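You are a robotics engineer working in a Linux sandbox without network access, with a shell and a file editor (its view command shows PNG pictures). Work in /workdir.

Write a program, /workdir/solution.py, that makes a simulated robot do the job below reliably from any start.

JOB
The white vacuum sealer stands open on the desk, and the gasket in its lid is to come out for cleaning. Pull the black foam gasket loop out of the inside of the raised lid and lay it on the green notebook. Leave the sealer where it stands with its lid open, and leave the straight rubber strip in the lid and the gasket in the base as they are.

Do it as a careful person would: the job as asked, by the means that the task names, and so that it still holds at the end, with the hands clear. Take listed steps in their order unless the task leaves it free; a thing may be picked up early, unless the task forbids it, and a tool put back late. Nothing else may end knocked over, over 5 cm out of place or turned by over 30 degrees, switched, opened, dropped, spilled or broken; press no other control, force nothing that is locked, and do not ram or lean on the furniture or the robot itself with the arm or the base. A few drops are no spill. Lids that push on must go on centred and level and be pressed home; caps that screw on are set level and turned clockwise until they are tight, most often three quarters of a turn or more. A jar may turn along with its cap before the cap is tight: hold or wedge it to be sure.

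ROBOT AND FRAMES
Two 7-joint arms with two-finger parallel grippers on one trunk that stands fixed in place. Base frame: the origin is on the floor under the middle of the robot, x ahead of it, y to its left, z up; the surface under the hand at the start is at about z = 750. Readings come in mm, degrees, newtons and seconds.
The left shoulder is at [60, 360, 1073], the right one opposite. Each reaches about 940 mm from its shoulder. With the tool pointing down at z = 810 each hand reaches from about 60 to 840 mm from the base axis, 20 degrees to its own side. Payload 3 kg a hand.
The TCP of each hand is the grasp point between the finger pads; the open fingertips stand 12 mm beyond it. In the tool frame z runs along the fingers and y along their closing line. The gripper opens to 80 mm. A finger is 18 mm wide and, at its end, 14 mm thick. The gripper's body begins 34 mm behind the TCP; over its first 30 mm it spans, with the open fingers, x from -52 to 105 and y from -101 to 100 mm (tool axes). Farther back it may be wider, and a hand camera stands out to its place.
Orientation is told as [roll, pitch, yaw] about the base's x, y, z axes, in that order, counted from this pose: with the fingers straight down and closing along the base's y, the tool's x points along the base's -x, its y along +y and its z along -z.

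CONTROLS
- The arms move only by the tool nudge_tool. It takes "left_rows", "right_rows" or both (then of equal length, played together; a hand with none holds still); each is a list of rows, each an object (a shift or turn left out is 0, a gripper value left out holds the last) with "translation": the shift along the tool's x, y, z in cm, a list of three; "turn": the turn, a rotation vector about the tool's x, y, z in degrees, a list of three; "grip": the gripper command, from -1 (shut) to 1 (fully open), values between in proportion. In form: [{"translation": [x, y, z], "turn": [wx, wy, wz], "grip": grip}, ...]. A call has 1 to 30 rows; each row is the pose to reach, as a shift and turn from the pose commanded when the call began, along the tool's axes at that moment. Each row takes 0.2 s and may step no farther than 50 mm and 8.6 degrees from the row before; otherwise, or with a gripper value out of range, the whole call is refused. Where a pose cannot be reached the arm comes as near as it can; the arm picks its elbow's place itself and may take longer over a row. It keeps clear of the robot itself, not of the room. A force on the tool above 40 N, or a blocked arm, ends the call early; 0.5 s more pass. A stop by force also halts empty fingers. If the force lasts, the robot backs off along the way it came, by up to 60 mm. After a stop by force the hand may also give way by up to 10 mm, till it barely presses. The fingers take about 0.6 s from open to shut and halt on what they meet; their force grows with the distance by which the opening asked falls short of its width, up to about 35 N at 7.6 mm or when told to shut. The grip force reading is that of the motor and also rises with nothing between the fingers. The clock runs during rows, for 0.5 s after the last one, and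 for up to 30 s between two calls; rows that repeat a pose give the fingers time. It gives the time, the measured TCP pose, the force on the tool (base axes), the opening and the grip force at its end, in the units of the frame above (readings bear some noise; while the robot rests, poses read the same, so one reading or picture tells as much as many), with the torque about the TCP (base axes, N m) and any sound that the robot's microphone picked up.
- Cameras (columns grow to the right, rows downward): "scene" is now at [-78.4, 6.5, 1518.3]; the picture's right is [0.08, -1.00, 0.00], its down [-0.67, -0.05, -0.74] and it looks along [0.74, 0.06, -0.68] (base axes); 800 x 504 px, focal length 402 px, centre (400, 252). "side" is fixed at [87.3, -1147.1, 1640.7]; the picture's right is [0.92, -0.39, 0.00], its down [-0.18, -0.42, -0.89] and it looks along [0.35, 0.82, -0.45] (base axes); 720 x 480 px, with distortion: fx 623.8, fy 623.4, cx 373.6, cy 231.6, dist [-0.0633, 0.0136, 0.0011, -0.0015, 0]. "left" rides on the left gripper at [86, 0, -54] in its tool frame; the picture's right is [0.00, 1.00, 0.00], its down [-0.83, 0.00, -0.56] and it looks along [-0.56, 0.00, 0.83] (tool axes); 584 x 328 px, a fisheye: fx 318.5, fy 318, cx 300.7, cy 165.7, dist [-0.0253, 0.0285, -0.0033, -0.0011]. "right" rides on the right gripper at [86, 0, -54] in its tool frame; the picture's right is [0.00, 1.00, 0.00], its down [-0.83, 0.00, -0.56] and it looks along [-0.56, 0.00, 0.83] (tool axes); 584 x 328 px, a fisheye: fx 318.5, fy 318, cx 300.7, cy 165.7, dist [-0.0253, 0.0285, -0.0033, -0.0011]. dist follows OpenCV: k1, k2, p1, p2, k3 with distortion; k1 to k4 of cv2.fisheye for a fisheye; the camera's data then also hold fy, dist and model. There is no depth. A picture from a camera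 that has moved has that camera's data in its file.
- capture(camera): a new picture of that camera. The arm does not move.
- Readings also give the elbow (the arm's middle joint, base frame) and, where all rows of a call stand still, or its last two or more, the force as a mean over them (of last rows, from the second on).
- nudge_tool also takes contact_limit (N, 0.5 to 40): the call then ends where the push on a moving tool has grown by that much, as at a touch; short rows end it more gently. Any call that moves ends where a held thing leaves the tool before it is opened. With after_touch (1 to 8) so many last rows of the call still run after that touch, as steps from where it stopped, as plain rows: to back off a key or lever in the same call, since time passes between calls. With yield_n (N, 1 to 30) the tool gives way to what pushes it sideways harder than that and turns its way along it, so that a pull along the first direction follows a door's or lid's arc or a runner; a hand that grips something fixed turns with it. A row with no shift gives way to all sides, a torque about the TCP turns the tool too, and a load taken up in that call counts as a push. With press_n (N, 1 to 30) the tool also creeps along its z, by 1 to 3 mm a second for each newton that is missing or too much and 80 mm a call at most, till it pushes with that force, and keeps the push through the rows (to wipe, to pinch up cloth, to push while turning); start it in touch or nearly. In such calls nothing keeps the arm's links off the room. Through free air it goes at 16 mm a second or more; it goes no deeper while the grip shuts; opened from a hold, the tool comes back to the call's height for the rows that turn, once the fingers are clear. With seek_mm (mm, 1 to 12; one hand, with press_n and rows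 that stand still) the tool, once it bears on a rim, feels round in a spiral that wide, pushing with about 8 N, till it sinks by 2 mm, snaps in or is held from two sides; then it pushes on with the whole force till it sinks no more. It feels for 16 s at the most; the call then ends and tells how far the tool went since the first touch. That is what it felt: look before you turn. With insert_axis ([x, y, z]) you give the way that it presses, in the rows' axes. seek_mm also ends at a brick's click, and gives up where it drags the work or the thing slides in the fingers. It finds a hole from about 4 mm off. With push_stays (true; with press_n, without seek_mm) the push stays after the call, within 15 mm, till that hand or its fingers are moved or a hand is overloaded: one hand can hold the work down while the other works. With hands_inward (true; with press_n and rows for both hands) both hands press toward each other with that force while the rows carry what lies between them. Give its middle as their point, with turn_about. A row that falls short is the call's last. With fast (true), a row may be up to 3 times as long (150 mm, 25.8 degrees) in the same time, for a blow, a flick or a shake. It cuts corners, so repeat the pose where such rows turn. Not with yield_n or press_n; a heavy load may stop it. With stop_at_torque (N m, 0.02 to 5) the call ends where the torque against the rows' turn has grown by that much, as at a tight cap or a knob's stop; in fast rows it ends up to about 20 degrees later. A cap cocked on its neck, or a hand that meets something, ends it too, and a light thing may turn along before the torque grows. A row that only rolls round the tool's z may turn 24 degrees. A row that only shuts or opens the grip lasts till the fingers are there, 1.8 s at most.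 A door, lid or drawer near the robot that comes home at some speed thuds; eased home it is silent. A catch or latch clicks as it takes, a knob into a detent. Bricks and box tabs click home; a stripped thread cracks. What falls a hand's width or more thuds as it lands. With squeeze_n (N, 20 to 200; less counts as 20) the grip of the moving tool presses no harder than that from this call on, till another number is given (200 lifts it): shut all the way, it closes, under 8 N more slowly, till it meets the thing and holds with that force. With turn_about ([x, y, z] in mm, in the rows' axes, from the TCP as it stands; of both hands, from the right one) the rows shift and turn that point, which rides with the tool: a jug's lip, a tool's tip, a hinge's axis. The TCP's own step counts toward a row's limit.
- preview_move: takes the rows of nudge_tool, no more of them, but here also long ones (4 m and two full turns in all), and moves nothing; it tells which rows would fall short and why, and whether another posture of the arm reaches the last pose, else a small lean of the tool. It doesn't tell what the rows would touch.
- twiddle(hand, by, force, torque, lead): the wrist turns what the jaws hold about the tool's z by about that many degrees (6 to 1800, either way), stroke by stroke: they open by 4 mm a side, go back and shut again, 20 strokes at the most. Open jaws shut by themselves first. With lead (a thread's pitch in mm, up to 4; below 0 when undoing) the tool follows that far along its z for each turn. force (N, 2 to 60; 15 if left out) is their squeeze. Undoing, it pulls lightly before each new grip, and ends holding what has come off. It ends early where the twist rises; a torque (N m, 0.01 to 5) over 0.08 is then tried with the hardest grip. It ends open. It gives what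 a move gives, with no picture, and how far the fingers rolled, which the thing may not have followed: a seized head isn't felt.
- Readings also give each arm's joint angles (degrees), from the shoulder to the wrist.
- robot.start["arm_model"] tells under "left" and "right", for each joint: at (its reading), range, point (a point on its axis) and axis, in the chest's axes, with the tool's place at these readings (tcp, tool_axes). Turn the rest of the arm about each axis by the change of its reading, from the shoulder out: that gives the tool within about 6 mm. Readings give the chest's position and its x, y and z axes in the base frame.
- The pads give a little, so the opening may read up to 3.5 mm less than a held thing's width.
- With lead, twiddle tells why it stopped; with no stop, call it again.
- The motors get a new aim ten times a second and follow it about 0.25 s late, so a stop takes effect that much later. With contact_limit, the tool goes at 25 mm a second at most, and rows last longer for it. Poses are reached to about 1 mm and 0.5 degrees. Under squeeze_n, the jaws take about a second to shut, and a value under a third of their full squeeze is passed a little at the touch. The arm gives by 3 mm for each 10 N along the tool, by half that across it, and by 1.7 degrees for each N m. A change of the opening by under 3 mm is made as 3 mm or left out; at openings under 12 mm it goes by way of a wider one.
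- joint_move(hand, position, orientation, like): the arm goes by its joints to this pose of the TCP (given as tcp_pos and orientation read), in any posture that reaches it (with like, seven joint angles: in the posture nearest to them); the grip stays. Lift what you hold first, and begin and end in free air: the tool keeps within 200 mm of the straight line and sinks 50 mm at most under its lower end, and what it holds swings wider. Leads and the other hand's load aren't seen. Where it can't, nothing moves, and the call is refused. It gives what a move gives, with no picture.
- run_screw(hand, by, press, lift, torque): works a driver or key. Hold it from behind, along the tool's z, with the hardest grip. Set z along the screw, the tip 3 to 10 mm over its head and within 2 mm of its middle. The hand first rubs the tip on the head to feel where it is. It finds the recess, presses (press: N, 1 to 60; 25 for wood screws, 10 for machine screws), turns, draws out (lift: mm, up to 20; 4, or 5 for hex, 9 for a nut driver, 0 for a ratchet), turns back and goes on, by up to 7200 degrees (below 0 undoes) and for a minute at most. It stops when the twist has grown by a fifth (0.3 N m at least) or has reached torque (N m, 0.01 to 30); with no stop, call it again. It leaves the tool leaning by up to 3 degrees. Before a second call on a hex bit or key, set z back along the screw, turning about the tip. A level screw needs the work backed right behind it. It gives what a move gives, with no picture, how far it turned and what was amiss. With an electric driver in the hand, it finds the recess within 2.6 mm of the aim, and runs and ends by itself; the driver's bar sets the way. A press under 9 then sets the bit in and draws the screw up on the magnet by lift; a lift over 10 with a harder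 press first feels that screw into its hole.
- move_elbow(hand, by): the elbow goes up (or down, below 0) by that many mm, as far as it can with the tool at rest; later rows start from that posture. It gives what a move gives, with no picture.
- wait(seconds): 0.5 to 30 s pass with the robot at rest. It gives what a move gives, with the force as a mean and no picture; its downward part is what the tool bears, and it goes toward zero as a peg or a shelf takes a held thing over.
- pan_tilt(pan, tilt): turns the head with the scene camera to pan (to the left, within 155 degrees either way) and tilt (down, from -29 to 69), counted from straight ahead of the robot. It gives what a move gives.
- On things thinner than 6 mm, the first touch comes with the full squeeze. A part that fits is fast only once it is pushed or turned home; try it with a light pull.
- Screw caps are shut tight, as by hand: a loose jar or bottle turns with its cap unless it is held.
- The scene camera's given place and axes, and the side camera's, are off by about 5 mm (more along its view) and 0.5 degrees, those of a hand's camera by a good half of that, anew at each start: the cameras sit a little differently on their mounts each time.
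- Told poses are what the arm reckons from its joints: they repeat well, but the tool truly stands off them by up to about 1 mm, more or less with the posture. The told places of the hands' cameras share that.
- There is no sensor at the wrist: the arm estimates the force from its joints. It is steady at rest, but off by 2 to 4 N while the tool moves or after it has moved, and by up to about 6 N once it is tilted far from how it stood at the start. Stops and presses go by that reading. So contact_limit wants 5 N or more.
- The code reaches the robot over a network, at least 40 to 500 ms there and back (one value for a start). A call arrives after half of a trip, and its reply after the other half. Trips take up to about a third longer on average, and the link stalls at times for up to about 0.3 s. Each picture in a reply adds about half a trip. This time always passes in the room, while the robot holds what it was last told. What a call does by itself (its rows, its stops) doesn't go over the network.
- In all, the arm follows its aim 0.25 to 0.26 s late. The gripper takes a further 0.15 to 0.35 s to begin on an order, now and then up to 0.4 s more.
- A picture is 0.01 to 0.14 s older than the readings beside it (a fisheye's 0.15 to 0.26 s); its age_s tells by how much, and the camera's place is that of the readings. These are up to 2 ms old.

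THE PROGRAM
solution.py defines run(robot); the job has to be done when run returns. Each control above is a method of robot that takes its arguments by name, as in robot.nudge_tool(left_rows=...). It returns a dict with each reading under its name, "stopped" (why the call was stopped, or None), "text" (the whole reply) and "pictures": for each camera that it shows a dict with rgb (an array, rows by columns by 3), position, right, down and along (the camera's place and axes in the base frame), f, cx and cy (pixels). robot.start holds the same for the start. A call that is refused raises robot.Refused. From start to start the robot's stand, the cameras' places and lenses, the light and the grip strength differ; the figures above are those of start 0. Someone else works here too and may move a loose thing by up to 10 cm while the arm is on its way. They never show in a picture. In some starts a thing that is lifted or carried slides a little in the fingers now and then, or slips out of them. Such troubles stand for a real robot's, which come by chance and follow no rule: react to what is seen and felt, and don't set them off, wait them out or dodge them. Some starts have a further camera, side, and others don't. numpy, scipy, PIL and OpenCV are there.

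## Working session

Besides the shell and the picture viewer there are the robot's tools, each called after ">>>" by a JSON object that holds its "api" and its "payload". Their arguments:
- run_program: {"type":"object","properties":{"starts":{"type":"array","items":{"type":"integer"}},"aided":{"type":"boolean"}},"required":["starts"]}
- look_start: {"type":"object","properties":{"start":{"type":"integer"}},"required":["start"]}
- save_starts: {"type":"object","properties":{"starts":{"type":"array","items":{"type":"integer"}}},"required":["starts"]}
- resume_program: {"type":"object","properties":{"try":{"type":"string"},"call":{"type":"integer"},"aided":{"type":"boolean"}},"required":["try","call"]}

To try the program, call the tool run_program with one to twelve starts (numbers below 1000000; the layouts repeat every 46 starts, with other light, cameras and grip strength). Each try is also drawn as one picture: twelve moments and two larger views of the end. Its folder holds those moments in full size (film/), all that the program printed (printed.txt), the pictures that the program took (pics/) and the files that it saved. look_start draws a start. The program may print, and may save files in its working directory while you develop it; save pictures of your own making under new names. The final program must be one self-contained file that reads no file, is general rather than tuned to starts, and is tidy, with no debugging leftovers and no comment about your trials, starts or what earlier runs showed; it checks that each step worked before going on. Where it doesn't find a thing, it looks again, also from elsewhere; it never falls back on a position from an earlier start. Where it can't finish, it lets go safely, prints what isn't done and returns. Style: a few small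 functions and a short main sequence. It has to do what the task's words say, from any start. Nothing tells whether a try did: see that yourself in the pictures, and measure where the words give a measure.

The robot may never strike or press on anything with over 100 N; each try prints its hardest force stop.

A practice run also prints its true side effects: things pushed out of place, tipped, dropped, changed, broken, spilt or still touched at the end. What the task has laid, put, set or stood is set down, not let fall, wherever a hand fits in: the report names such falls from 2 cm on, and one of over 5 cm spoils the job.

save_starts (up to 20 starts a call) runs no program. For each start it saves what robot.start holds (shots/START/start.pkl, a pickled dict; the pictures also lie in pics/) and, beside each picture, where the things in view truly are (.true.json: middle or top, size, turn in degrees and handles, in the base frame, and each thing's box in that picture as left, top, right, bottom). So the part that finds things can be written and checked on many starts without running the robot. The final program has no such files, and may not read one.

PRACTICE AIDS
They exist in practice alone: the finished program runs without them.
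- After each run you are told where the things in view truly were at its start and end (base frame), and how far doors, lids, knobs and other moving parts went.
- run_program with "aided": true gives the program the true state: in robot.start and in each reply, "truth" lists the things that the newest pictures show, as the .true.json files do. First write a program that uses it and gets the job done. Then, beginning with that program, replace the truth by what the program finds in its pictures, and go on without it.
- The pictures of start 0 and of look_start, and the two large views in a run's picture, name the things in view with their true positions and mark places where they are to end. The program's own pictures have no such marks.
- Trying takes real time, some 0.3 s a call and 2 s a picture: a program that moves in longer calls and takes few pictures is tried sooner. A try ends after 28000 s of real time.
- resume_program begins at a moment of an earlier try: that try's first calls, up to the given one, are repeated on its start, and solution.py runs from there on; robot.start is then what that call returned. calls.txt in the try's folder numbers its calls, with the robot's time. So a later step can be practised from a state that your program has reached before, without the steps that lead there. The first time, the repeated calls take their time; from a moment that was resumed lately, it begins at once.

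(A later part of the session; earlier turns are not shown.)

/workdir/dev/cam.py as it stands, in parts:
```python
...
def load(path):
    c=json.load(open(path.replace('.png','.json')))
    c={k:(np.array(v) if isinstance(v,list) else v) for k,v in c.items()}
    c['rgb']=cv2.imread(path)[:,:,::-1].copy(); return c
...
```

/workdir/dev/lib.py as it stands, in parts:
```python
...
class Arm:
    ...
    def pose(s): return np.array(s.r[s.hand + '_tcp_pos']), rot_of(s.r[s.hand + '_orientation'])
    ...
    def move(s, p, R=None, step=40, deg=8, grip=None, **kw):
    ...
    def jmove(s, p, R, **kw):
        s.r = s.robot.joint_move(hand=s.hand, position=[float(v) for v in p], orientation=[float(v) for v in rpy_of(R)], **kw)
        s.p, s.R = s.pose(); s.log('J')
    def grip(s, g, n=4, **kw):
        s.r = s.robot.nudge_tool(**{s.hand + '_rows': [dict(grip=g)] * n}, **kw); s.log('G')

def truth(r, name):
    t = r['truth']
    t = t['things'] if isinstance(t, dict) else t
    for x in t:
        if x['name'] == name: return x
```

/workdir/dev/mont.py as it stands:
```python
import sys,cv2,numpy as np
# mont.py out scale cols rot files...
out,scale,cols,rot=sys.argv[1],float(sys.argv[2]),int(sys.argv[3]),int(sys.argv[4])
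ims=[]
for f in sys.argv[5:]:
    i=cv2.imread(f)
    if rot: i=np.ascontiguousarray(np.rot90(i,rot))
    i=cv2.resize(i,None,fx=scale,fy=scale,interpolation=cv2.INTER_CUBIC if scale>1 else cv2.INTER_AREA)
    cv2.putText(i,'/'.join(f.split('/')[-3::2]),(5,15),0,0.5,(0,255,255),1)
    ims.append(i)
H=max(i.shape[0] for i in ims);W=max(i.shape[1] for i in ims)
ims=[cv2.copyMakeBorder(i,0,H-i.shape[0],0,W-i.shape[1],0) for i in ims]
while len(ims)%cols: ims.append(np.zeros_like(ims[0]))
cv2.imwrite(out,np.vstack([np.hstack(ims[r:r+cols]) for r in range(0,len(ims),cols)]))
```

View /tmp/a.png

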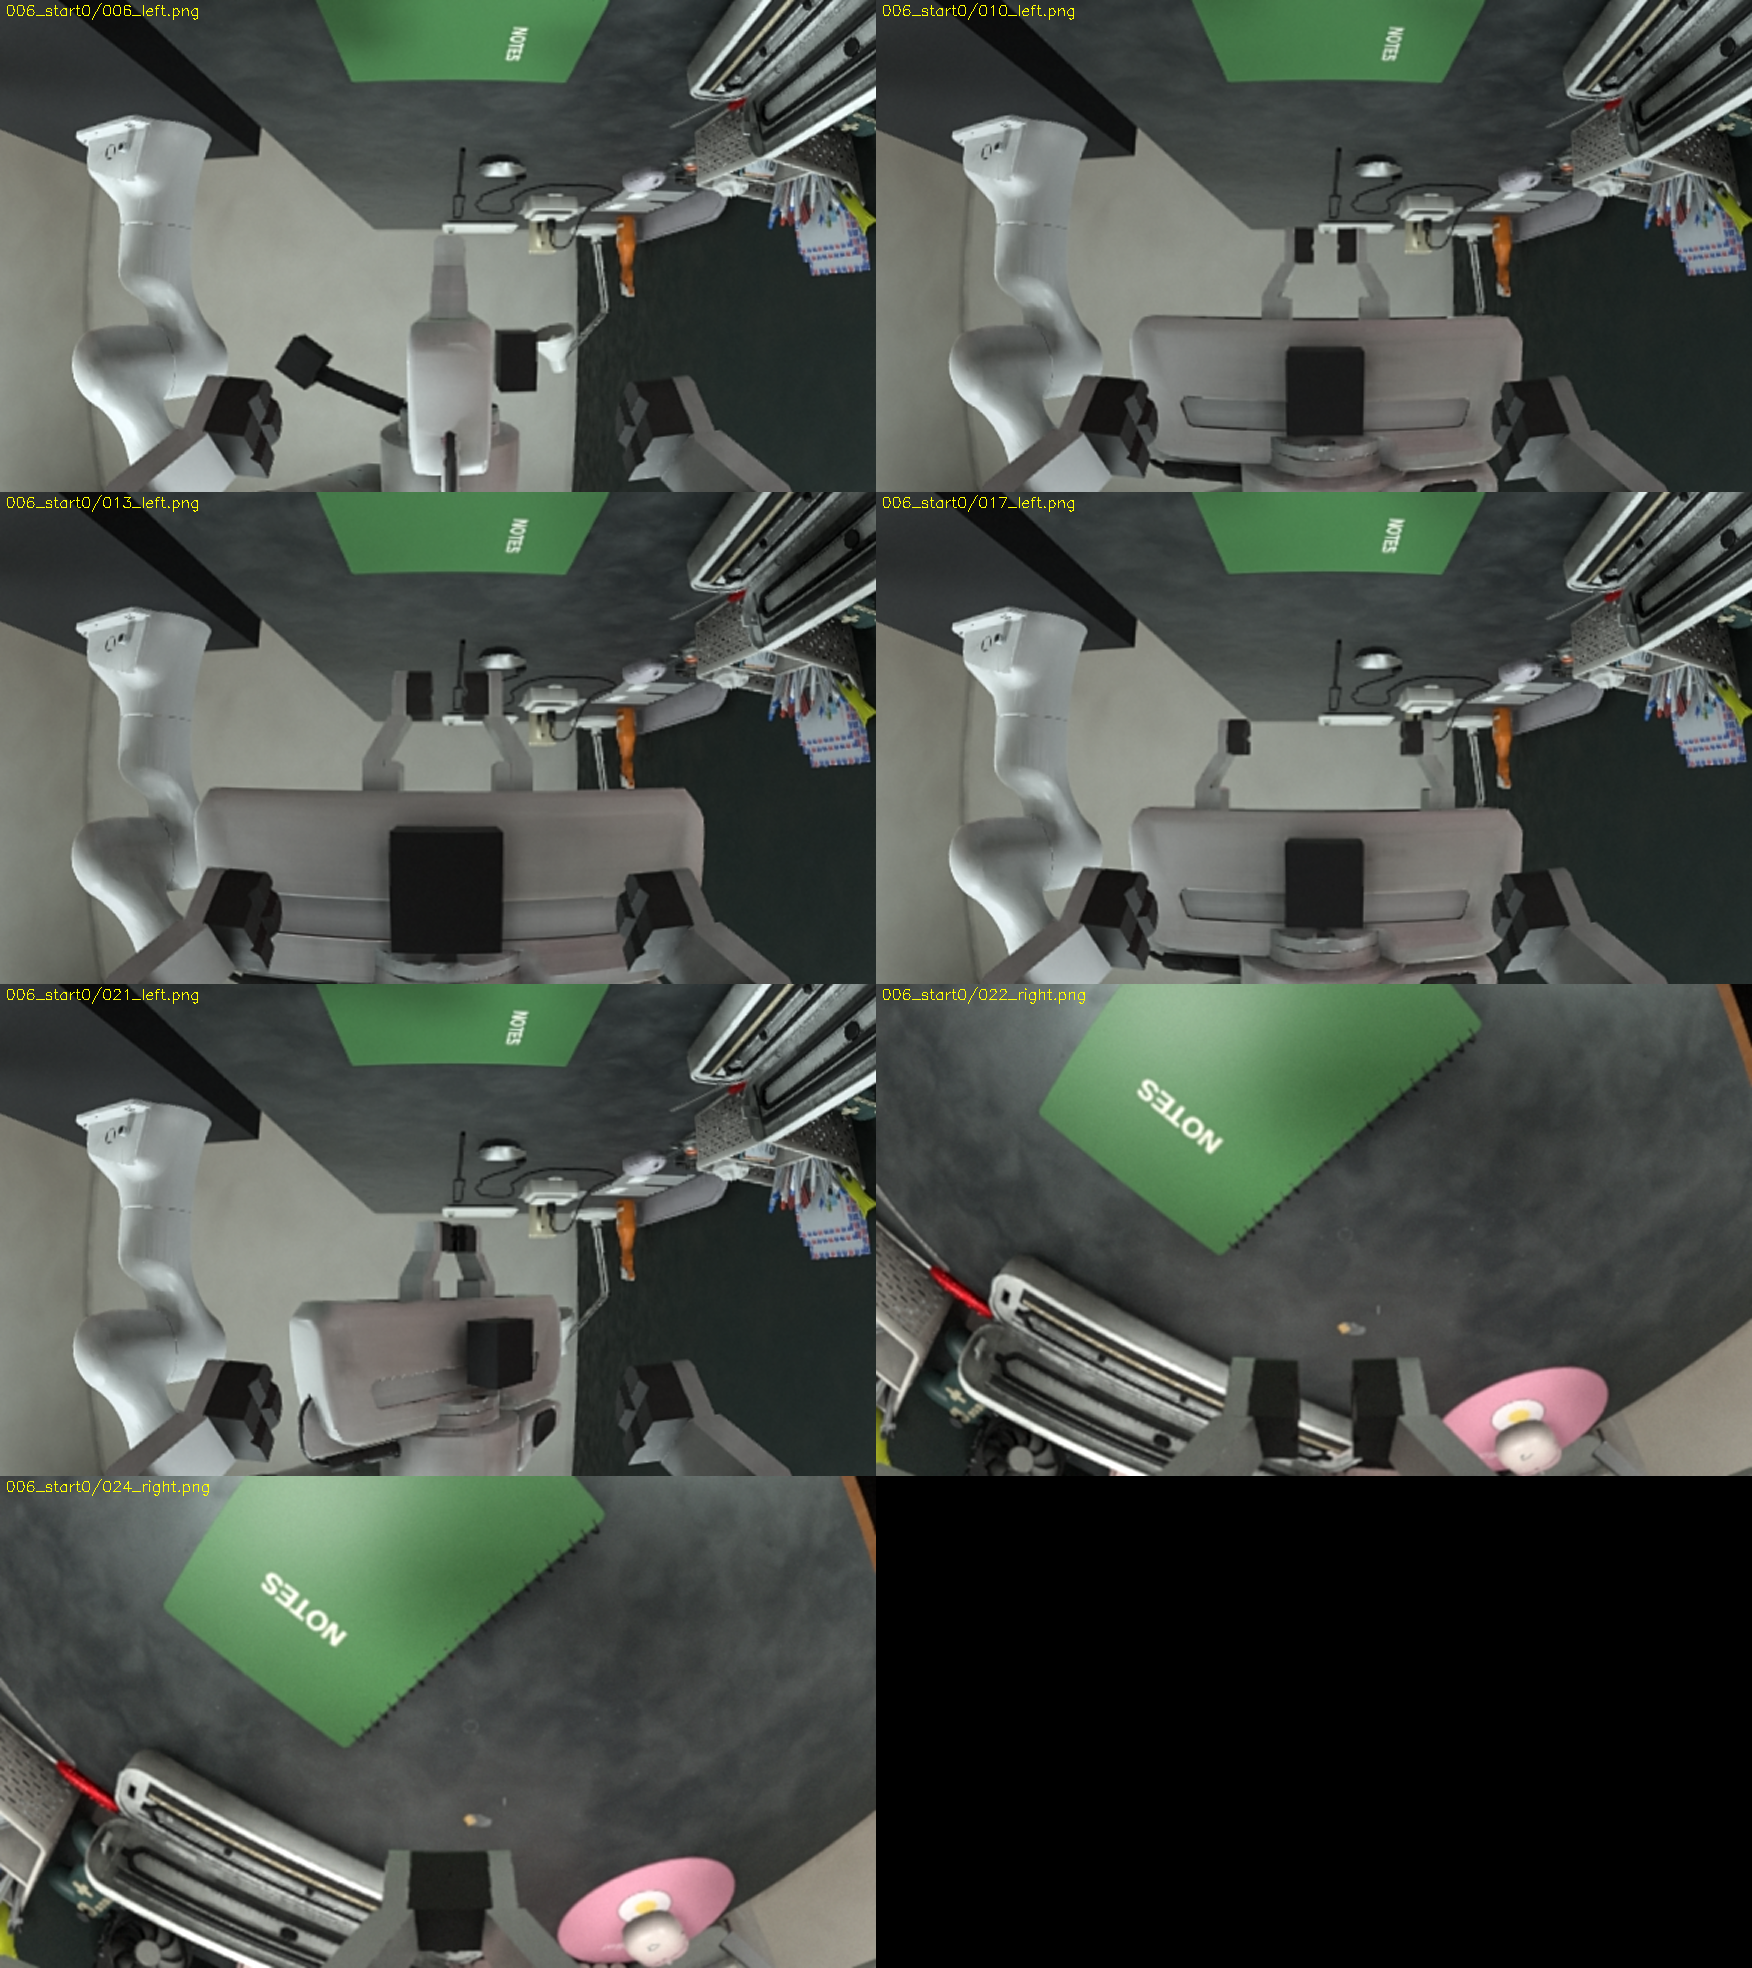

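```bash
cd /workdir && cat > dev/kin.py <<'EOF'
import pickle, numpy as np
from scipy.spatial.transform import Rotation as Rot
from scipy.optimize import least_squares
st=pickle.load(open('/workdir/shots/0/start.pkl','rb'))
CH=np.array([0,0,1073.])
def fk(hand,q,pts=False):
    m=st['arm_model'][hand]; R=np.eye(3); t=np.zeros(3); P=[]
    for a,p,ax,qi in zip(m['at'],m['point'],m['axis'],q):
        p=np.array(p); P.append(R@p+t+CH)
        Ri=Rot.from_rotvec(np.array(ax)/np.linalg.norm(ax)*np.radians(qi-a)).as_matrix()
        t=R@(p-Ri@p)+t; R=R@Ri
    out=R@np.array(m['tcp'])+t+CH, R@np.array(m['tool_axes']).T
    return (*out,P) if pts else out
def ik(hand,p,R,q0,w=1e-3,fix=None):
    rg=np.array(st['arm_model'][hand]['range'])
    def f(q):
        a,B=fk(hand,q)
        r=[a-p,Rot.from_matrix(B@R.T).as_rotvec()*200,w*(q-q0)]
        if fix: r.append([q[fix[0]]-fix[1]])
        return np.concatenate(r)
    s=least_squares(f,np.clip(q0,rg[:,0]+1e-3,rg[:,1]-1e-3),bounds=(rg[:,0],rg[:,1]),max_nfev=60)
    return s.x,np.linalg.norm(s.fun[:6])
YAW=np.radians(7.6)
N=np.array([np.cos(YAW),np.sin(YAW),0]);U=np.array([-np.sin(YAW),np.cos(YAW),0]);W=np.array([0,0,1.])
T=np.radians(3); Wl=W*np.cos(T)+N*np.sin(T); Nl=N*np.cos(T)-W*np.sin(T)
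def graspR(al,be):
    a,b=np.radians([al,be]); y=U*np.cos(a)+Wl*np.sin(a); t=-U*np.sin(a)+Wl*np.cos(a)
    z=Nl*np.cos(b)-t*np.sin(b); return np.array([np.cross(y,z),y,z]).T
STANDS=[np.array(v,float) for v in ([749,16,784],[799,-34,784],[799,66,784],[849,16,784],[799,16,784])]
EOF
cat > /tmp/k.py <<'EOF'
import sys; sys.path.insert(0,'dev')
from kin import *
np.set_printoptions(precision=0,suppress=True,linewidth=200)
print(fk('right',[53.8, 52.1, -47.8, 105.5, -54.4, -21.0, 86.5]))
for hand,sg in (('right',1),('left',-1)):
 for al,be in ((33,40),(33,47)):
  for o in STANDS[:4]:
    R=graspR(sg*al,be); p=o-sg*U*143+Wl*22-Nl*10
    print(hand,al,be,o)
    seen=[]
    for q3 in (-90,-70,-50,-30,-10,10,30,50,70):
      best=None
      for q5 in (-80,0,80):
        q,e=ik(hand,p,R,np.array([20-q3*.7,45,q3,100,q5,-10,30-q5]),fix=(2,q3))
        if e<0.5 and not any(np.abs(q-s).max()<2 for s in seen):
            seen.append(q); P=fk(hand,q,True)[2]; print('   ',q,'elbow',P[3],'wrist',P[4])
EOF
python3 /tmp/k.py
```

```text
(array([ 733., -116.,  859.]), array([[-1., -0.,  1.],
       [-0.,  1.,  0.],
       [-1., -0., -1.]]))
right 33 40 [749.  16. 784.]
    [ 77.  87. -70. 102. 152.  53. -48.] elbow [ 208.  -69. 1059.] wrist [ 569. -145.  925.]
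    [ 62.  64. -50.  98. 142.  39. -69.] elbow [ 260. -119. 1166.] wrist [ 588. -140.  952.]
    [ 46.  52. -30.  95. 139.  29. -85.] elbow [ 296. -179. 1209.] wrist [ 604. -143.  969.]
    [ 28.  48. -10.  93. 138.  21. -99.] elbow [ 322. -235. 1223.] wrist [ 620. -151.  982.]
    [  3.  57.  10. 102. -29. -32.  45.] elbow [ 368. -330. 1177.] wrist [ 578. -251.  855.]
    [  11.   49.   10.   89.  142.   13. -116.] elbow [ 344. -290. 1219.] wrist [ 639. -165.  993.]
    [-10.  60.  30. 105. -11. -28.  14.] elbow [ 373. -375. 1167.] wrist [ 558. -210.  862.]
    [  -7.   55.   30.   84.  157.    5. -147.] elbow [ 363. -355. 1194.] wrist [ 667. -203.  997.]
    [-21.  69.  50. 104.  14. -29. -24.] elbow [ 375. -415. 1137.] wrist [ 556. -163.  896.]
    [ -44.   95.   70.   93. -138.   22.   92.] elbow [ 339. -521. 1018.] wrist [ 627. -293.  880.]
right 33 40 [799. -34. 784.]
    [ 66.  88. -70.  93. 149.  55. -49.] elbow [ 261. -103. 1057.] wrist [ 620. -195.  927.]
    [ 53.  67. -50.  90. 137.  42. -66.] elbow [ 298. -148. 1145.] wrist [ 635. -190.  948.]
    [ 38.  57. -30.  88. 130.  31. -78.] elbow [ 324. -204. 1185.] wrist [ 647. -191.  962.]
    [ 23.  53. -10.  85. 125.  22. -88.] elbow [ 343. -256. 1199.] wrist [ 658. -194.  972.]
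    [ -4.  63.  10.  86. -53. -26.  64.] elbow [ 379. -369. 1144.] wrist [ 646. -323.  860.]
    [  7.  54.  10.  82. 122.  13. -99.] elbow [ 358. -306. 1195.] wrist [ 670. -201.  982.]
    [-16.  65.  30.  94. -27. -20.  25.] elbow [ 376. -408. 1141.] wrist [ 613. -274.  858.]
    [  -7.   59.   30.   78.  123.    3. -115.] elbow [ 370. -356. 1175.] wrist [ 688. -214.  992.]
    [ -31.   79.   50.   77. -124.    1.  100.] elbow [ 367. -471. 1081.] wrist [ 686. -346.  889.]
    [-24.  71.  50.  96.  15. -20. -28.] elbow [ 374. -432. 1125.] wrist [ 608. -209.  902.]
    [ -43.   97.   70.   84. -123.   17.   75.] elbow [ 340. -515. 1007.] wrist [ 658. -332.  866.]
    [-29.  83.  70.  87.  52. -25. -81.] elbow [ 375. -446. 1082.] wrist [ 651. -192.  966.]
right 33 40 [799.  66. 784.]
    [ 70.  90. -70.  84. 147.  44. -41.] elbow [ 243.  -91. 1044.] wrist [614. -99. 917.]
    [ 59.  72. -50.  81. 137.  33. -57.] elbow [ 280. -122. 1118.] wrist [627. -92. 937.]
    [ 45.  63. -30.  78. 131.  23. -71.] elbow [ 311. -167. 1154.] wrist [639. -90. 954.]
    [ 18.  66. -10.  77. -50. -27.  85.] elbow [ 370. -273. 1126.] wrist [ 670. -240.  874.]
    [ 31.  59. -10.  74. 127.  14. -83.] elbow [ 336. -212. 1166.] wrist [653. -93. 967.]
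    [  7.  65.  10.  84. -33. -22.  53.] elbow [ 376. -307. 1135.] wrist [ 635. -210.  856.]
    [ 17.  60.  10.  70. 127.   5. -99.] elbow [ 357. -255. 1161.] wrist [ 670. -100.  982.]
    [ -3.  67.  30.  88.  -2. -21.   9.] elbow [ 380. -333. 1132.] wrist [ 606. -152.  866.]
    [   3.   67.   30.   61.  144.   -5. -134.] elbow [ 376. -301. 1131.] wrist [ 706. -135.  998.]
    [ -20.   80.   50.   71. -126.    6.  108.] elbow [ 383. -409. 1075.] wrist [ 694. -248.  897.]
    [-10.  74.  50.  84.  32. -22. -39.] elbow [ 384. -352. 1111.] wrist [ 613. -101.  915.]
    [ -30.   96.   70.   76. -129.   19.   87.] elbow [ 368. -449. 1013.] wrist [ 671. -241.  875.]
    [-15.  86.  70.  76.  52. -29. -79.] elbow [ 387. -364. 1069.] wrist [648. -91. 962.]
right 33 40 [849.  16. 784.]
    [ 58.  91. -70.  74. 145.  45. -41.] elbow [ 292. -132. 1039.] wrist [ 665. -149.  917.]
    [ 49.  76. -50.  71. 132.  35. -53.] elbow [ 317. -160. 1096.] wrist [ 674. -143.  933.]
    [ 38.  68. -30.  69. 121.  25. -63.] elbow [ 338. -198. 1126.] wrist [ 682. -140.  944.]
    [ 25.  64. -10.  66. 112.  16. -70.] elbow [ 355. -236. 1137.] wrist [ 689. -140.  953.]
    [ 13.  65.  10.  65. 101.   7. -75.] elbow [ 369. -273. 1134.] wrist [ 694. -141.  959.]
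    [-10.  76.  30.  67. -64.  -9.  62.] elbow [ 386. -378. 1078.] wrist [ 694. -270.  859.]
    [ -8.  73.  30.  75. -30. -12.  30.] elbow [ 386. -367. 1095.] wrist [ 666. -231.  856.]
    [  2.  69.  30.  64.  86.  -2. -77.] elbow [ 379. -307. 1121.] wrist [ 696. -141.  961.]
    [-20.  86.  50.  64. -94.   3.  71.] elbow [ 381. -412. 1044.] wrist [ 704. -280.  864.]
    [ -28.   98.   70.   66. -110.   15.   65.] elbow [ 369. -437. 1001.] wrist [ 698. -274.  860.]
right 33 47 [749.  16. 784.]
    [ 74.  85. -70. 101. 143.  58. -45.] elbow [ 221.  -76. 1074.] wrist [ 582. -158.  941.]
    [ 60.  63. -50.  98. 131.  42. -61.] elbow [ 266. -126. 1170.] wrist [ 597. -151.  960.]
    [ 45.  52. -30.  95. 124.  31. -72.] elbow [ 298. -182. 1210.] wrist [ 608. -149.  972.]
    [ 14.  58. -10.  89. -64. -32.  91.] elbow [ 366. -300. 1170.] wrist [ 646. -300.  894.]
    [ 28.  48. -10.  93. 119.  21. -81.] elbow [ 321. -234. 1223.] wrist [ 619. -150.  981.]
    [ -1.  57.  10.  95. -56. -24.  69.] elbow [ 370. -351. 1176.] wrist [ 619. -287.  879.]
    [ 12.  49.  10.  90. 117.  11. -91.] elbow [ 341. -284. 1220.] wrist [ 630. -153.  989.]
    [-13.  59.  30. 104. -23. -19.  25.] elbow [ 369. -389. 1174.] wrist [ 576. -236.  878.]
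    [  -3.   54.   30.   86.  118.    1. -106.] elbow [ 360. -335. 1201.] wrist [ 649. -162.  999.]
    [ -31.   74.   50.   88. -117.    5.   97.] elbow [ 366. -470. 1108.] wrist [ 652. -302.  899.]
    [-21.  65.  50. 103.  27. -19. -33.] elbow [ 371. -411. 1158.] wrist [ 574. -167.  927.]
    [ -44.   95.   70.   94. -120.   23.   76.] elbow [ 339. -521. 1020.] wrist [ 627. -292.  883.]
    [-27.  80.  70.  92.  62. -28. -85.] elbow [ 377. -433. 1102.] wrist [ 623. -151.  984.]
right 33 47 [799. -34. 784.]
    [ 63.  86. -70.  92. 140.  60. -46.] elbow [ 273. -112. 1069.] wrist [ 632. -207.  942.]
    [ 51.  67. -50.  89. 126.  46. -58.] elbow [ 304. -156. 1149.] wrist [ 644. -201.  957.]
    [ 37.  57. -30.  87. 116.  34. -66.] elbow [ 327. -209. 1186.] wrist [ 652. -200.  966.]
    [ 22.  53. -10.  86. 107.  24. -72.] elbow [ 344. -258. 1199.] wrist [ 658. -199.  972.]
    [  8.  53.  10.  84.  98.  14. -76.] elbow [ 357. -306. 1198.] wrist [ 663. -199.  976.]
    [ -7.  57.  30.  84.  85.   3. -77.] elbow [ 367. -354. 1183.] wrist [ 664. -199.  977.]
    [-33.  78.  50.  84. -86.   3.  62.] elbow [ 364. -480. 1086.] wrist [ 660. -330.  876.]
    [ -43.   96.   70.   85. -104.   20.   58.] elbow [ 341. -516. 1014.] wrist [ 656. -327.  875.]
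    [ -21.   84.   70.   59.  113.  -27. -144.] elbow [ 384. -403. 1077.] wrist [ 739. -252. 1007.]
right 33 47 [799.  66. 784.]
    [ 67.  88. -70.  84. 139.  50. -37.] elbow [ 253.  -97. 1055.] wrist [ 626. -113.  932.]
    [ 57.  71. -50.  81. 126.  38. -49.] elbow [ 285. -129. 1123.] wrist [ 635. -105.  946.]
    [ 44.  62. -30.  78. 115.  27. -57.] elbow [ 313. -171. 1157.] wrist [ 643. -102.  956.]
    [ 31.  58. -10.  77. 106.  17. -64.] elbow [ 335. -214. 1170.] wrist [ 649. -100.  963.]
    [ 17.  59.  10.  75.  95.   7. -67.] elbow [ 354. -255. 1169.] wrist [653. -99. 967.]
    [ -9.  70.  30.  78. -69.  -6.  69.] elbow [ 384. -371. 1114.] wrist [ 668. -237.  879.]
    [ -6.  66.  30.  87. -18. -11.  22.] elbow [ 380. -350. 1137.] wrist [ 624. -183.  879.]
    [  4.  63.  30.  76.  79.  -3. -66.] elbow [ 370. -296. 1155.] wrist [ 651. -100.  965.]
    [-21.  80.  50.  75. -95.   7.  76.] elbow [ 382. -416. 1075.] wrist [ 677. -242.  883.]
    [ -30.   95.   70.   77. -110.   21.   70.] elbow [ 369. -450. 1016.] wrist [ 669. -237.  880.]
    [  -5.   87.   70.   43.  112.  -29. -141.] elbow [ 382. -308. 1060.] wrist [ 737. -148. 1007.]
right 33 47 [849.  16. 784.]
    [ 56.  89. -70.  73. 136.  52. -37.] elbow [ 301. -141. 1048.] wrist [ 676. -163.  932.]
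    [ 47.  76. -50.  71. 121.  40. -46.] elbow [ 323. -168. 1100.] wrist [ 682. -157.  942.]
    [ 36.  67. -30.  69. 108.  30. -51.] elbow [ 342. -204. 1129.] wrist [ 687. -154.  949.]
    [ 24.  64. -10.  68.  94.  20. -54.] elbow [ 357. -242. 1141.] wrist [ 689. -153.  952.]
    [ 12.  63.  10.  69.  77.  11. -53.] elbow [ 369. -280. 1141.] wrist [ 688. -154.  950.]
    [ -1.  67.  30.  73.  45.   1. -38.] elbow [ 380. -327. 1131.] wrist [ 677. -163.  933.]
    [-21.  83.  50.  70. -65.   7.  44.] elbow [ 382. -415. 1059.] wrist [ 692. -261.  874.]
    [-28.  96.  70.  68. -92.  20.  50.] elbow [ 370. -439. 1009.] wrist [ 697. -267.  874.]
left 33 40 [749.  16. 784.]
    [ 85.  90. -70. 109. 154.  41. -36.] elbow [ 163.   51. 1045.] wrist [524. 130. 911.]
    [ 67.  60. -50. 105. 155.  27. -72.] elbow [ 236.  108. 1183.] wrist [556. 125. 955.]
    [  47.   48.  -30.  102.  163.   21. -100.] elbow [ 281.  180. 1233.] wrist [582. 144. 982.]
    [ -51.   90.   70.  109. -154.   40.  118.] elbow [ 318.  558. 1042.] wrist [575. 293. 909.]
left 33 40 [799. -34. 784.]
    [ 78.  91. -70.  93. 148.  33. -29.] elbow [ 201.   67. 1037.] wrist [569.  84. 903.]
    [ 64.  69. -50.  88. 148.  20. -58.] elbow [ 253.  104. 1134.] wrist [592.  73. 938.]
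    [ 48.  58. -30.  84. 156.  12. -88.] elbow [ 297.  162. 1180.] wrist [620.  84. 972.]
    [ 27.  57. -10. 100.  -3. -32.  54.] elbow [ 342.  231. 1174.] wrist [569. 191. 856.]
    [ 14.  58.  10.  99.  12. -32.  26.] elbow [ 358.  271. 1174.] wrist [557. 150. 857.]
    [ -39.   91.   70.   94. -149.   37.  117.] elbow [ 355.  496. 1042.] wrist [625. 243. 908.]
left 33 40 [799.  66. 784.]
    [ 74.  89. -70. 102. 152.  44. -40.] elbow [ 222.   77. 1050.] wrist [577. 178. 916.]
    [ 58.  64. -50.  98. 148.  30. -67.] elbow [ 275.  132. 1164.] wrist [601. 174. 950.]
    [ 41.  52. -30.  95. 151.  22. -89.] elbow [ 309.  199. 1210.] wrist [622. 185. 973.]
    [  23.   48.  -10.   92.  157.   15. -111.] elbow [ 332.  263. 1225.] wrist [642. 206. 990.]
    [ -51.   92.   70.   99. -148.   31.  110.] elbow [ 318.  557. 1034.] wrist [617. 342. 899.]
left 33 40 [849.  16. 784.]
    [ 67.  91. -70.  85. 146.  35. -32.] elbow [ 252.   99. 1037.] wrist [621. 132. 906.]
    [ 56.  73. -50.  81. 141.  23. -53.] elbow [ 291.  133. 1116.] wrist [638. 123. 933.]
    [ 30.  66. -30.  86. -32. -31.  92.] elbow [ 356.  236. 1136.] wrist [651. 283. 881.]
    [ 41.  63. -30.  77. 142.  14. -74.] elbow [ 323.  184. 1155.] wrist [657. 126. 958.]
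    [ 19.  62. -10.  90. -18. -28.  63.] elbow [ 364.  271. 1152.] wrist [625. 253. 859.]
    [  26.   59.  -10.   72.  150.    6. -100.] elbow [ 348.  238. 1167.] wrist [682. 144. 983.]
    [  7.  61.  10.  91.   1. -27.  30.] elbow [ 372.  305. 1154.] wrist [608. 207. 856.]
    [ -4.  65.  30.  90.  21. -28.  -3.] elbow [ 379.  338. 1141.] wrist [607. 160. 875.]
    [-13.  74.  50.  85.  35. -32. -35.] elbow [ 384.  370. 1109.] wrist [623. 130. 909.]
    [ -38.   93.   70.   83. -143.   29.  108.] elbow [ 355.  492. 1030.] wrist [665. 291. 897.]
left 33 47 [749.  16. 784.]
    [ 83.  86. -70. 110. 146.  48. -35.] elbow [ 176.   55. 1066.] wrist [533. 145. 930.]
    [ 66.  59. -50. 106. 141.  31. -61.] elbow [ 240.  113. 1189.] wrist [558. 137. 960.]
    [ 48.  48. -30. 102. 143.  21. -81.] elbow [ 281.  179. 1232.] wrist [580. 142. 981.]
    [  29.   44.  -10.   99.  151.   13. -102.] elbow [ 310.  240. 1246.] wrist [602. 158. 997.]
    [  6.  49.  10. 115.  -7. -33.  38.] elbow [ 350.  317. 1218.] wrist [521. 233. 874.]
    [ -9.  53.  30. 115.  10. -33.  10.] elbow [ 359.  363. 1204.] wrist [514. 193. 886.]
    [ -51.   90.   70.  107. -142.   35.  108.] elbow [ 318.  558. 1043.] wrist [585. 303. 910.]
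left 33 47 [799. -34. 784.]
    [ 77.  89. -70.  94. 141.  41. -27.] elbow [ 209.   70. 1053.] wrist [578. 101. 921.]
    [ 64.  68. -50.  90. 134.  26. -47.] elbow [ 256.  108. 1143.] wrist [594.  89. 944.]
    [ 35.  61. -30.  94. -41. -31. 100.] elbow [ 338.  215. 1166.] wrist [626. 249. 902.]
    [ 48.  58. -30.  86. 133.  15. -65.] elbow [ 294.  160. 1183.] wrist [612.  87. 964.]
    [ 23.  56. -10.  99. -24. -26.  70.] elbow [ 348.  254. 1184.] wrist [594. 225. 880.]
    [ 32.  54. -10.  81. 139.   6. -86.] elbow [ 325.  213. 1195.] wrist [636.  95. 986.]
    [ 11.  55.  10. 101.  -1. -25.  35.] elbow [ 358.  289. 1187.] wrist [569. 179. 875.]
    [ -1.  59.  30.  99.  25. -26.  -1.] elbow [ 368.  322. 1174.] wrist [565. 128. 895.]
    [-11.  69.  50.  93.  43. -32. -35.] elbow [ 380.  358. 1139.] wrist [584.  95. 930.]
    [ -39.   91.   70.   92. -137.   33.  106.] elbow [ 355.  496. 1041.] wrist [633. 252. 908.]
left 33 47 [799.  66. 784.]
    [ 72.  86. -70. 103. 144.  50. -38.] elbow [ 233.   83. 1067.] wrist [586. 193. 933.]
    [ 57.  63. -50.  99. 135.  34. -58.] elbow [ 279.  138. 1170.] wrist [605. 187. 956.]
    [ 41.  52. -30.  96. 133.  23. -73.] elbow [ 309.  200. 1211.] wrist [621. 189. 973.]
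    [ 12.  54. -10. 102. -39. -31.  75.] elbow [ 360.  311. 1193.] wrist [599. 330. 882.]
    [ 24.  48. -10.  92. 134.  14. -88.] elbow [ 331.  257. 1224.] wrist [637. 196. 987.]
    [ -2.  53.  10. 106. -21. -27.  46.] elbow [ 362.  355. 1198.] wrist [575. 294. 874.]
    [   6.   49.   10.   88.  142.    6. -110.] elbow [ 348.  315. 1220.] wrist [ 660.  216. 1001.]
    [-14.  56.  30. 107.   4. -26.  11.] elbow [ 364.  394. 1188.] wrist [564. 243. 886.]
    [-25.  65.  50. 104.  31. -28. -29.] elbow [ 367.  433. 1157.] wrist [579. 199. 923.]
    [ -51.   92.   70.   97. -134.   29.   96.] elbow [ 318.  556. 1033.] wrist [622. 347. 898.]
left 33 47 [849.  16. 784.]
    [ 66.  89. -70.  86. 139.  43. -29.] elbow [ 260.  103. 1050.] wrist [629. 149. 923.]
    [ 55.  71. -50.  83. 129.  29. -44.] elbow [ 294.  138. 1125.] wrist [641. 140. 940.]
    [ 25.  67. -30.  75. -62. -30. 119.] elbow [ 367.  264. 1131.] wrist [696. 304. 921.]
    [ 41.  62. -30.  80. 122.  18. -56.] elbow [ 322.  186. 1160.] wrist [653. 137. 955.]
    [ 13.  62. -10.  83. -52. -22.  92.] elbow [ 371.  300. 1152.] wrist [668. 295. 895.]
    [ 27.  58. -10.  76. 118.   8. -68.] elbow [ 344.  232. 1172.] wrist [665. 138. 968.]
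    [  3.  60.  10.  91. -19. -19.  47.] elbow [ 372.  327. 1162.] wrist [626. 246. 874.]
    [ 13.  59.  10.  72. 119.  -1. -84.] elbow [ 362.  277. 1166.] wrist [683. 144. 983.]
    [ -5.  62.  30.  90.  23. -19.  -5.] elbow [ 376.  346. 1156.] wrist [616. 173. 898.]
    [ -27.   76.   50.   78. -120.   12.  110.] elbow [ 373.  450. 1097.] wrist [686. 303. 911.]
    [-12.  71.  50.  80.  57. -24. -54.] elbow [ 382.  365. 1126.] wrist [650. 137. 952.]
    [ -38.   93.   70.   82. -127.   27.   93.] elbow [ 355.  492. 1029.] wrist [669. 296. 896.]
    [-18.  84.  69.  73.  62. -33. -80.] elbow [ 386.  384. 1079.] wrist [679. 142. 980.]
```

```bash
cd /workdir && cat >> dev/lib.py <<'EOF'

YAW=np.radians(7.6)
N=np.array([np.cos(YAW),np.sin(YAW),0]);U=np.array([-np.sin(YAW),np.cos(YAW),0]);W=np.array([0,0,1.])
T=np.radians(3); Wl=W*np.cos(T)+N*np.sin(T); Nl=N*np.cos(T)-W*np.sin(T)
LID=np.array([Nl,U,Wl]).T
def graspR(al,be):
    a,b=np.radians([al,be]); y=U*np.cos(a)+Wl*np.sin(a); t=-U*np.sin(a)+Wl*np.cos(a)
    z=Nl*np.cos(b)-t*np.sin(b); return np.array([np.cross(y,z),y,z]).T
EDGE=np.array([-9,0,12.])
def gapcmd(mm): return mm/40-1
def show(r, names=('upper foam gasket','vacuum sealer','sealer lid','notebook','rubber sealing strip')):
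    for t in r.get('truth', []):
        if t['name'] in names: print('     ', t['name'], t['centre'], t.get('yaw'), t.get('tilt'), t.get('now'), t.get('foot_top_z'))
EOF
cat > dev/e3.py <<'EOF'
def run(robot):
    o = np.array(truth(robot.start, 'sealer lid')['pivot'])
    L = Arm(robot, 'left'); A = Arm(robot, 'right')
    L.move([450, 400, 1050])
    R = graspR(35, 42)
    def at(n, u=-142, w=19.5): return o + LID @ np.array([n, u, w]) - R @ EDGE
    def where():
        p, Rm = A.pose(); print('   edge', np.round(LID.T @ (p + Rm @ EDGE - o), 1), 'F', np.round(LID.T @ np.array(A.r['right_ft_force']), 1))
    def rest():
        A.r = robot.wait(seconds=0.5); where()
    def shot(c='right'):
        rest(); show(robot.capture(camera=c))
    A.jmove(at(-90, w=110), R, like=[35, 50, -25, 95, 125, 28, -75])
    A.move(at(-60), R, grip=gapcmd(9)); shot()
    A.move(at(-20)); shot()
    A.move(at(-5), contact_limit=6); shot()
    for n in (-2, 0, 2, 3, 4, 5, 6):
        A.move(at(n)); rest()
    shot()
    A.grip(-1); shot()
    for n in (4, 2, 0, -3, -6):
        A.move(at(n)); rest()
    shot(); show(robot.capture(camera='side'))
    A.move(at(-25)); shot(); show(robot.capture(camera='scene'))
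EOF
cat dev/lib.py dev/e3.py > solution.py
```

```text
(no output)
```

>>> {"api": "run_program", "payload": {"starts": [0], "aided": true}}

```text
start 0: the program ran to its end; ended at 53 s after 47 calls; force stops 0; side effects: upper gasket is still touched; picture: runs/007_start0/film.png
truly, at the start (base frame, mm): sealer lid middle [763.0, 18.0, 815.0], turned to 93.0 degrees (shut 0.0, open 93.0); pink mouse top button middle [581.0, 367.0, 783.0], slid to -0.0 (shut 0.0, open 1.0); function one key middle [683.0, 355.0, 861.0], slid to -0.0 (shut 0.0, open 3.0); escape key middle [662.0, 387.0, 861.0], slid to -0.0 (shut 0.0, open 3.0); function two key middle [693.0, 339.0, 861.0], slid to -0.0 (shut 0.0, open 3.0); round mouse mat middle [568.0, 317.0, 751.0], turned -90.0 degrees; function three key middle [703.0, 323.0, 861.0], slid to -0.0 (shut 0.0, open 3.0); pink mouse middle [579.0, 355.0, 769.0], turned -8.0 degrees; one key middle [668.0, 368.0, 840.0], slid to -0.0 (shut 0.0, open 3.0); two key middle [678.0, 352.0, 840.0], slid to -0.0 (shut 0.0, open 3.0); function four key middle [713.0, 307.0, 861.0], slid to -0.0 (shut 0.0, open 3.0); grave key middle [658.0, 384.0, 840.0], slid to -0.0 (shut 0.0, open 3.0); three key middle [688.0, 336.0, 840.0], slid to -0.0 (shut 0.0, open 3.0); rubber sealing strip length middle [771.0, -108.0, 829.0], turned to -0.0 degrees (shut 0.0, open 50.0); four key middle [699.0, 320.0, 840.0], slid to -0.0 (shut 0.0, open 3.0); pink mouse left button middle [570.0, 389.0, 774.0], slid to -0.0 (shut 0.0, open 1.0)
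truly, at the end (base frame, mm): sealer lid middle [766.0, 19.0, 813.0], turned to 99.6 degrees (shut 0.0, open 93.0); rubber sealing strip length middle [776.0, -107.0, 828.0], turned to -0.0 degrees (shut 0.0, open 50.0); rubber sealing strip length middle [771.0, -65.0, 828.0], turned to -0.0 degrees (shut 0.0, open 50.0); red screwdriver middle [809.0, -235.0, 757.0], turned -178.0 degrees; rubber sealing strip length middle [765.0, -23.0, 828.0], turned to 0.2 degrees (shut 0.0, open 50.0); leather key sleeve middle [834.0, -132.0, 754.0], turned -90.0 degrees; upper foam gasket middle [719.0, 13.0, 811.0], turned -80.0 degrees; lower foam gasket middle [725.0, 14.0, 781.0], turned -82.0 degrees; vacuum sealer middle [720.0, 13.0, 768.0], turned -82.0 degrees; rubber sealing strip middle [760.0, 18.0, 828.0], turned -82.0 degrees; controller left stick middle [889.0, -129.0, 797.0], turned to -0.0 degrees (shut 0.0, open 22.0); steel pry tool middle [789.0, -272.0, 751.0], turned -104.0 degrees; library card middle [869.0, -242.0, 789.0], turned -95.0 degrees; gym card middle [868.0, -247.0, 790.0], turned -95.0 degrees; swimming card middle [867.0, -251.0, 790.0], turned -95.0 degrees; gift card middle [866.0, -256.0, 790.0], turned -94.0 degrees
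truly, parts that move: sealer lid turns from 0 (shut) to 93 (open) degrees: 93 at the start, 93 to 99.6 on the way, 99.6 at the end; pink mouse top button slides from 0 (shut) to 1 (open) mm: -0 at the start, -0 to -0 on the way, -0 at the end; function one key slides from 0 (shut) to 3 (open) mm: -0 at the start, -0 to -0 on the way, -0 at the end; escape key slides from 0 (shut) to 3 (open) mm: -0 at the start, -0 to -0 on the way, -0 at the end; function two key slides from 0 (shut) to 3 (open) mm: -0 at the start, -0 to -0 on the way, -0 at the end; function three key slides from 0 (shut) to 3 (open) mm: -0 at the start, -0 to -0 on the way, -0 at the end; one key slides from 0 (shut) to 3 (open) mm: -0 at the start, -0 to -0 on the way, -0 at the end; two key slides from 0 (shut) to 3 (open) mm: -0 at the start, -0 to -0 on the way, -0 at the end
rip [759.0, 18.0, 828.0] -82.0 80 None [823.0, 832.0]
      vacuum sealer [720.0, 13.0, 768.0] -82.0 0 None [751.0, 784.0]
 right t 37.2 [758.6, -128.2, 805.6] [44.4, -34.9, -24.0] F [-1.8, -0.9, 0.9] gap 1.9 35.2 q [39.1, 50.2, -23.0, 95.1, 134.1, 27.8, -84.7] stop None []
   edge [   4.3 -143.6   19.9] F [-1.8 -0.7  0.8]
 right t 39.5 [756.6, -128.0, 806.7] [44.4, -34.9, -24.0] F [-0.2, -0.7, -1.2] gap 1.9 34.8 q [39.2, 49.8, -23.1, 95.6, 134.3, 27.9, -85.0] stop None []
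   edge [   2.4 -143.5   20.5] F [-0.5 -0.9 -1. ]
 right t 41.8 [754.7, -128.3, 806.2] [44.4, -34.9, -24.0] F [0.0, -1.6, -1.3] gap 1.9 34.9 q [39.3, 49.6, -23.1, 96.0, 134.6, 28.0, -85.3] stop None []
   edge [   0.5 -143.2   20.3] F [-0.1 -1.6 -1.3]
 right t 44.1 [751.9, -128.8, 805.7] [44.4, -34.9, -24.0] F [-0.9, -0.5, -0.9] gap 1.9 34.9 q [39.5, 49.3, -23.2, 96.6, 135.0, 28.1, -85.8] stop None []
   edge [  -2.7 -143.2   20.7] F [-0.6 -0.9 -1.2]
 right t 46.4 [748.7, -129.3, 806.5] [44.4, -34.9, -24.0] F [-1.7, -0.9, 0.4] gap 1.9 35.6 q [39.7, 48.7, -23.2, 97.5, 135.5, 28.3, -86.4] stop None []
   edge [  -5.8 -143.2   20.4] F [-1.6 -1.   0.4]
   edge [  -5.8 -143.2   20.4] F [-1.6 -1.   0.3]
      sealer lid [766.0, 19.0, 813.0] None None 99.6 None
      upper foam gasket [738.0, 16.0, 811.0] -80.0 82 None [797.0, 824.0]
      rubber sealing strip [760.0, 18.0, 828.0] -82.0 80 None [823.0, 832.0]
      vacuum sealer [720.0, 13.0, 768.0] -82.0 0 None [751.0, 784.0]
      sealer lid [766.0, 19.0, 813.0] None None 99.6 None
      upper foam gasket [738.0, 16.0, 811.0] -80.0 82 None [797.0, 825.0]
      rubber sealing strip [760.0, 18.0, 828.0] -82.0 80 None [823.0, 832.0]
      vacuum sealer [720.0, 13.0, 768.0] -82.0 0 None [751.0, 784.0]
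 right t 50.9 [729.8, -131.8, 807.0] [44.4, -34.9, -24.0] F [0.4, -2.9, -1.2] gap 1.9 35.2 q [40.8, 46.2, -23.6, 101.8, 138.0, 29.3, -89.4] stop None []
   edge [ -25.  -143.2   19.9] F [-0.  -2.7 -1.1]
      sealer lid [766.0, 19.0, 813.0] None None 99.6 None
      upper foam gasket [719.0, 13.0, 811.0] -80.0 82 None [797.0, 825.0]
      vacuum sealer [720.0, 13.0, 768.0] -82.0 0 None [751.0, 784.0]
      rubber sealing strip [760.0, 18.0, 828.0] -82.0 80 None [823.0, 832.0]
      sealer lid [766.0, 19.0, 813.0] None None 99.6 None
      upper foam gasket [719.0, 13.0, 811.0] -80.0 82 None [797.0, 825.0]
      vacuum sealer [720.0, 13.0, 768.0] -82.0 0 None [751.0, 784.0]
      rubber sealing strip [760.0, 18.0, 828.0] -82.0 80 None [823.0, 832.0]
```

```bash
cd /workdir && grep -E "edge|gasket|lid|^G|STOP" runs/007_start0/printed.txt | cut -c1-200 | head -50; python3 dev/mont.py /tmp/a.png 1.6 2 2 $(ls runs/007_start0/pics/*right.png | tail -7)
```

```text
   edge [ -60.2 -143.1   20. ] F [ 0.2 -0.7  0. ]
      sealer lid [763.0, 18.0, 815.0] None None 93.0 None
      upper foam gasket [754.0, 16.0, 809.0] -82.0 87 None [796.0, 821.0]
   edge [ -20.2 -143.    20.1] F [-0.2 -2.3 -2.1]
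      sealer lid [763.0, 18.0, 815.0] None None 93.0 None
      upper foam gasket [754.0, 16.0, 809.0] -82.0 87 None [796.0, 821.0]
   edge [  -4.7 -142.8   20.2] F [-1.9 -0.3 -1. ]
      sealer lid [763.0, 18.0, 815.0] None None 93.0 None
      upper foam gasket [754.0, 16.0, 809.0] -82.0 87 None [796.0, 821.0]
   edge [  -2.4 -143.1   20.1] F [-1.2 -1.1 -0.9]
   edge [  -0.2 -142.9   20.3] F [-1.3 -0.2 -0.6]
   edge [   1.9 -143.4   20.3] F [-1.8 -0.7 -0.5]
   edge [   2.9 -143.1   20.3] F [-2.5 -0.3 -0.8]
   edge [   3.9 -143.3   20.3] F [-2.5 -0.8 -0.5]
   edge [   4.8 -143.5   20.1] F [-1.9 -0.2 -0.1]
   edge [   5.7 -143.4   20.3] F [-2.2 -0.6 -0.3]
   edge [   5.7 -143.4   20.3] F [-2.1 -0.6 -0.2]
      sealer lid [766.0, 18.0, 813.0] None None 99.0 None
      upper foam gasket [756.0, 17.0, 808.0] -82.0 81 None [795.0, 821.0]
G right t 34.5 [760.0, -127.9, 805.8] [44.4, -34.9, -24.0] F [-1.9, -0.4, 0.6] gap 1.9 35.0 q [39.0, 50.3, -23.0, 94.7, 133.8, 27.7, -84.4] stop None []
   edge [   5.7 -143.4   20.2] F [-1.9 -0.3  0.4]
      sealer lid [766.0, 19.0, 813.0] None None 99.6 None
      upper foam gasket [752.0, 17.0, 809.0] -81.0 81 None [796.0, 822.0]
   edge [   4.3 -143.6   19.9] F [-1.8 -0.7  0.8]
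   edge [   2.4 -143.5   20.5] F [-0.5 -0.9 -1. ]
   edge [   0.5 -143.2   20.3] F [-0.1 -1.6 -1.3]
   edge [  -2.7 -143.2   20.7] F [-0.6 -0.9 -1.2]
   edge [  -5.8 -143.2   20.4] F [-1.6 -1.   0.4]
   edge [  -5.8 -143.2   20.4] F [-1.6 -1.   0.3]
      sealer lid [766.0, 19.0, 813.0] None None 99.6 None
      upper foam gasket [738.0, 16.0, 811.0] -80.0 82 None [797.0, 824.0]
      sealer lid [766.0, 19.0, 813.0] None None 99.6 None
      upper foam gasket [738.0, 16.0, 811.0] -80.0 82 None [797.0, 825.0]
   edge [ -25.  -143.2   19.9] F [-0.  -2.7 -1.1]
      sealer lid [766.0, 19.0, 813.0] None None 99.6 None
      upper foam gasket [719.0, 13.0, 811.0] -80.0 82 None [797.0, 825.0]
      sealer lid [766.0, 19.0, 813.0] None None 99.6 None
      upper foam gasket [719.0, 13.0, 811.0] -80.0 82 None [797.0, 825.0]
```

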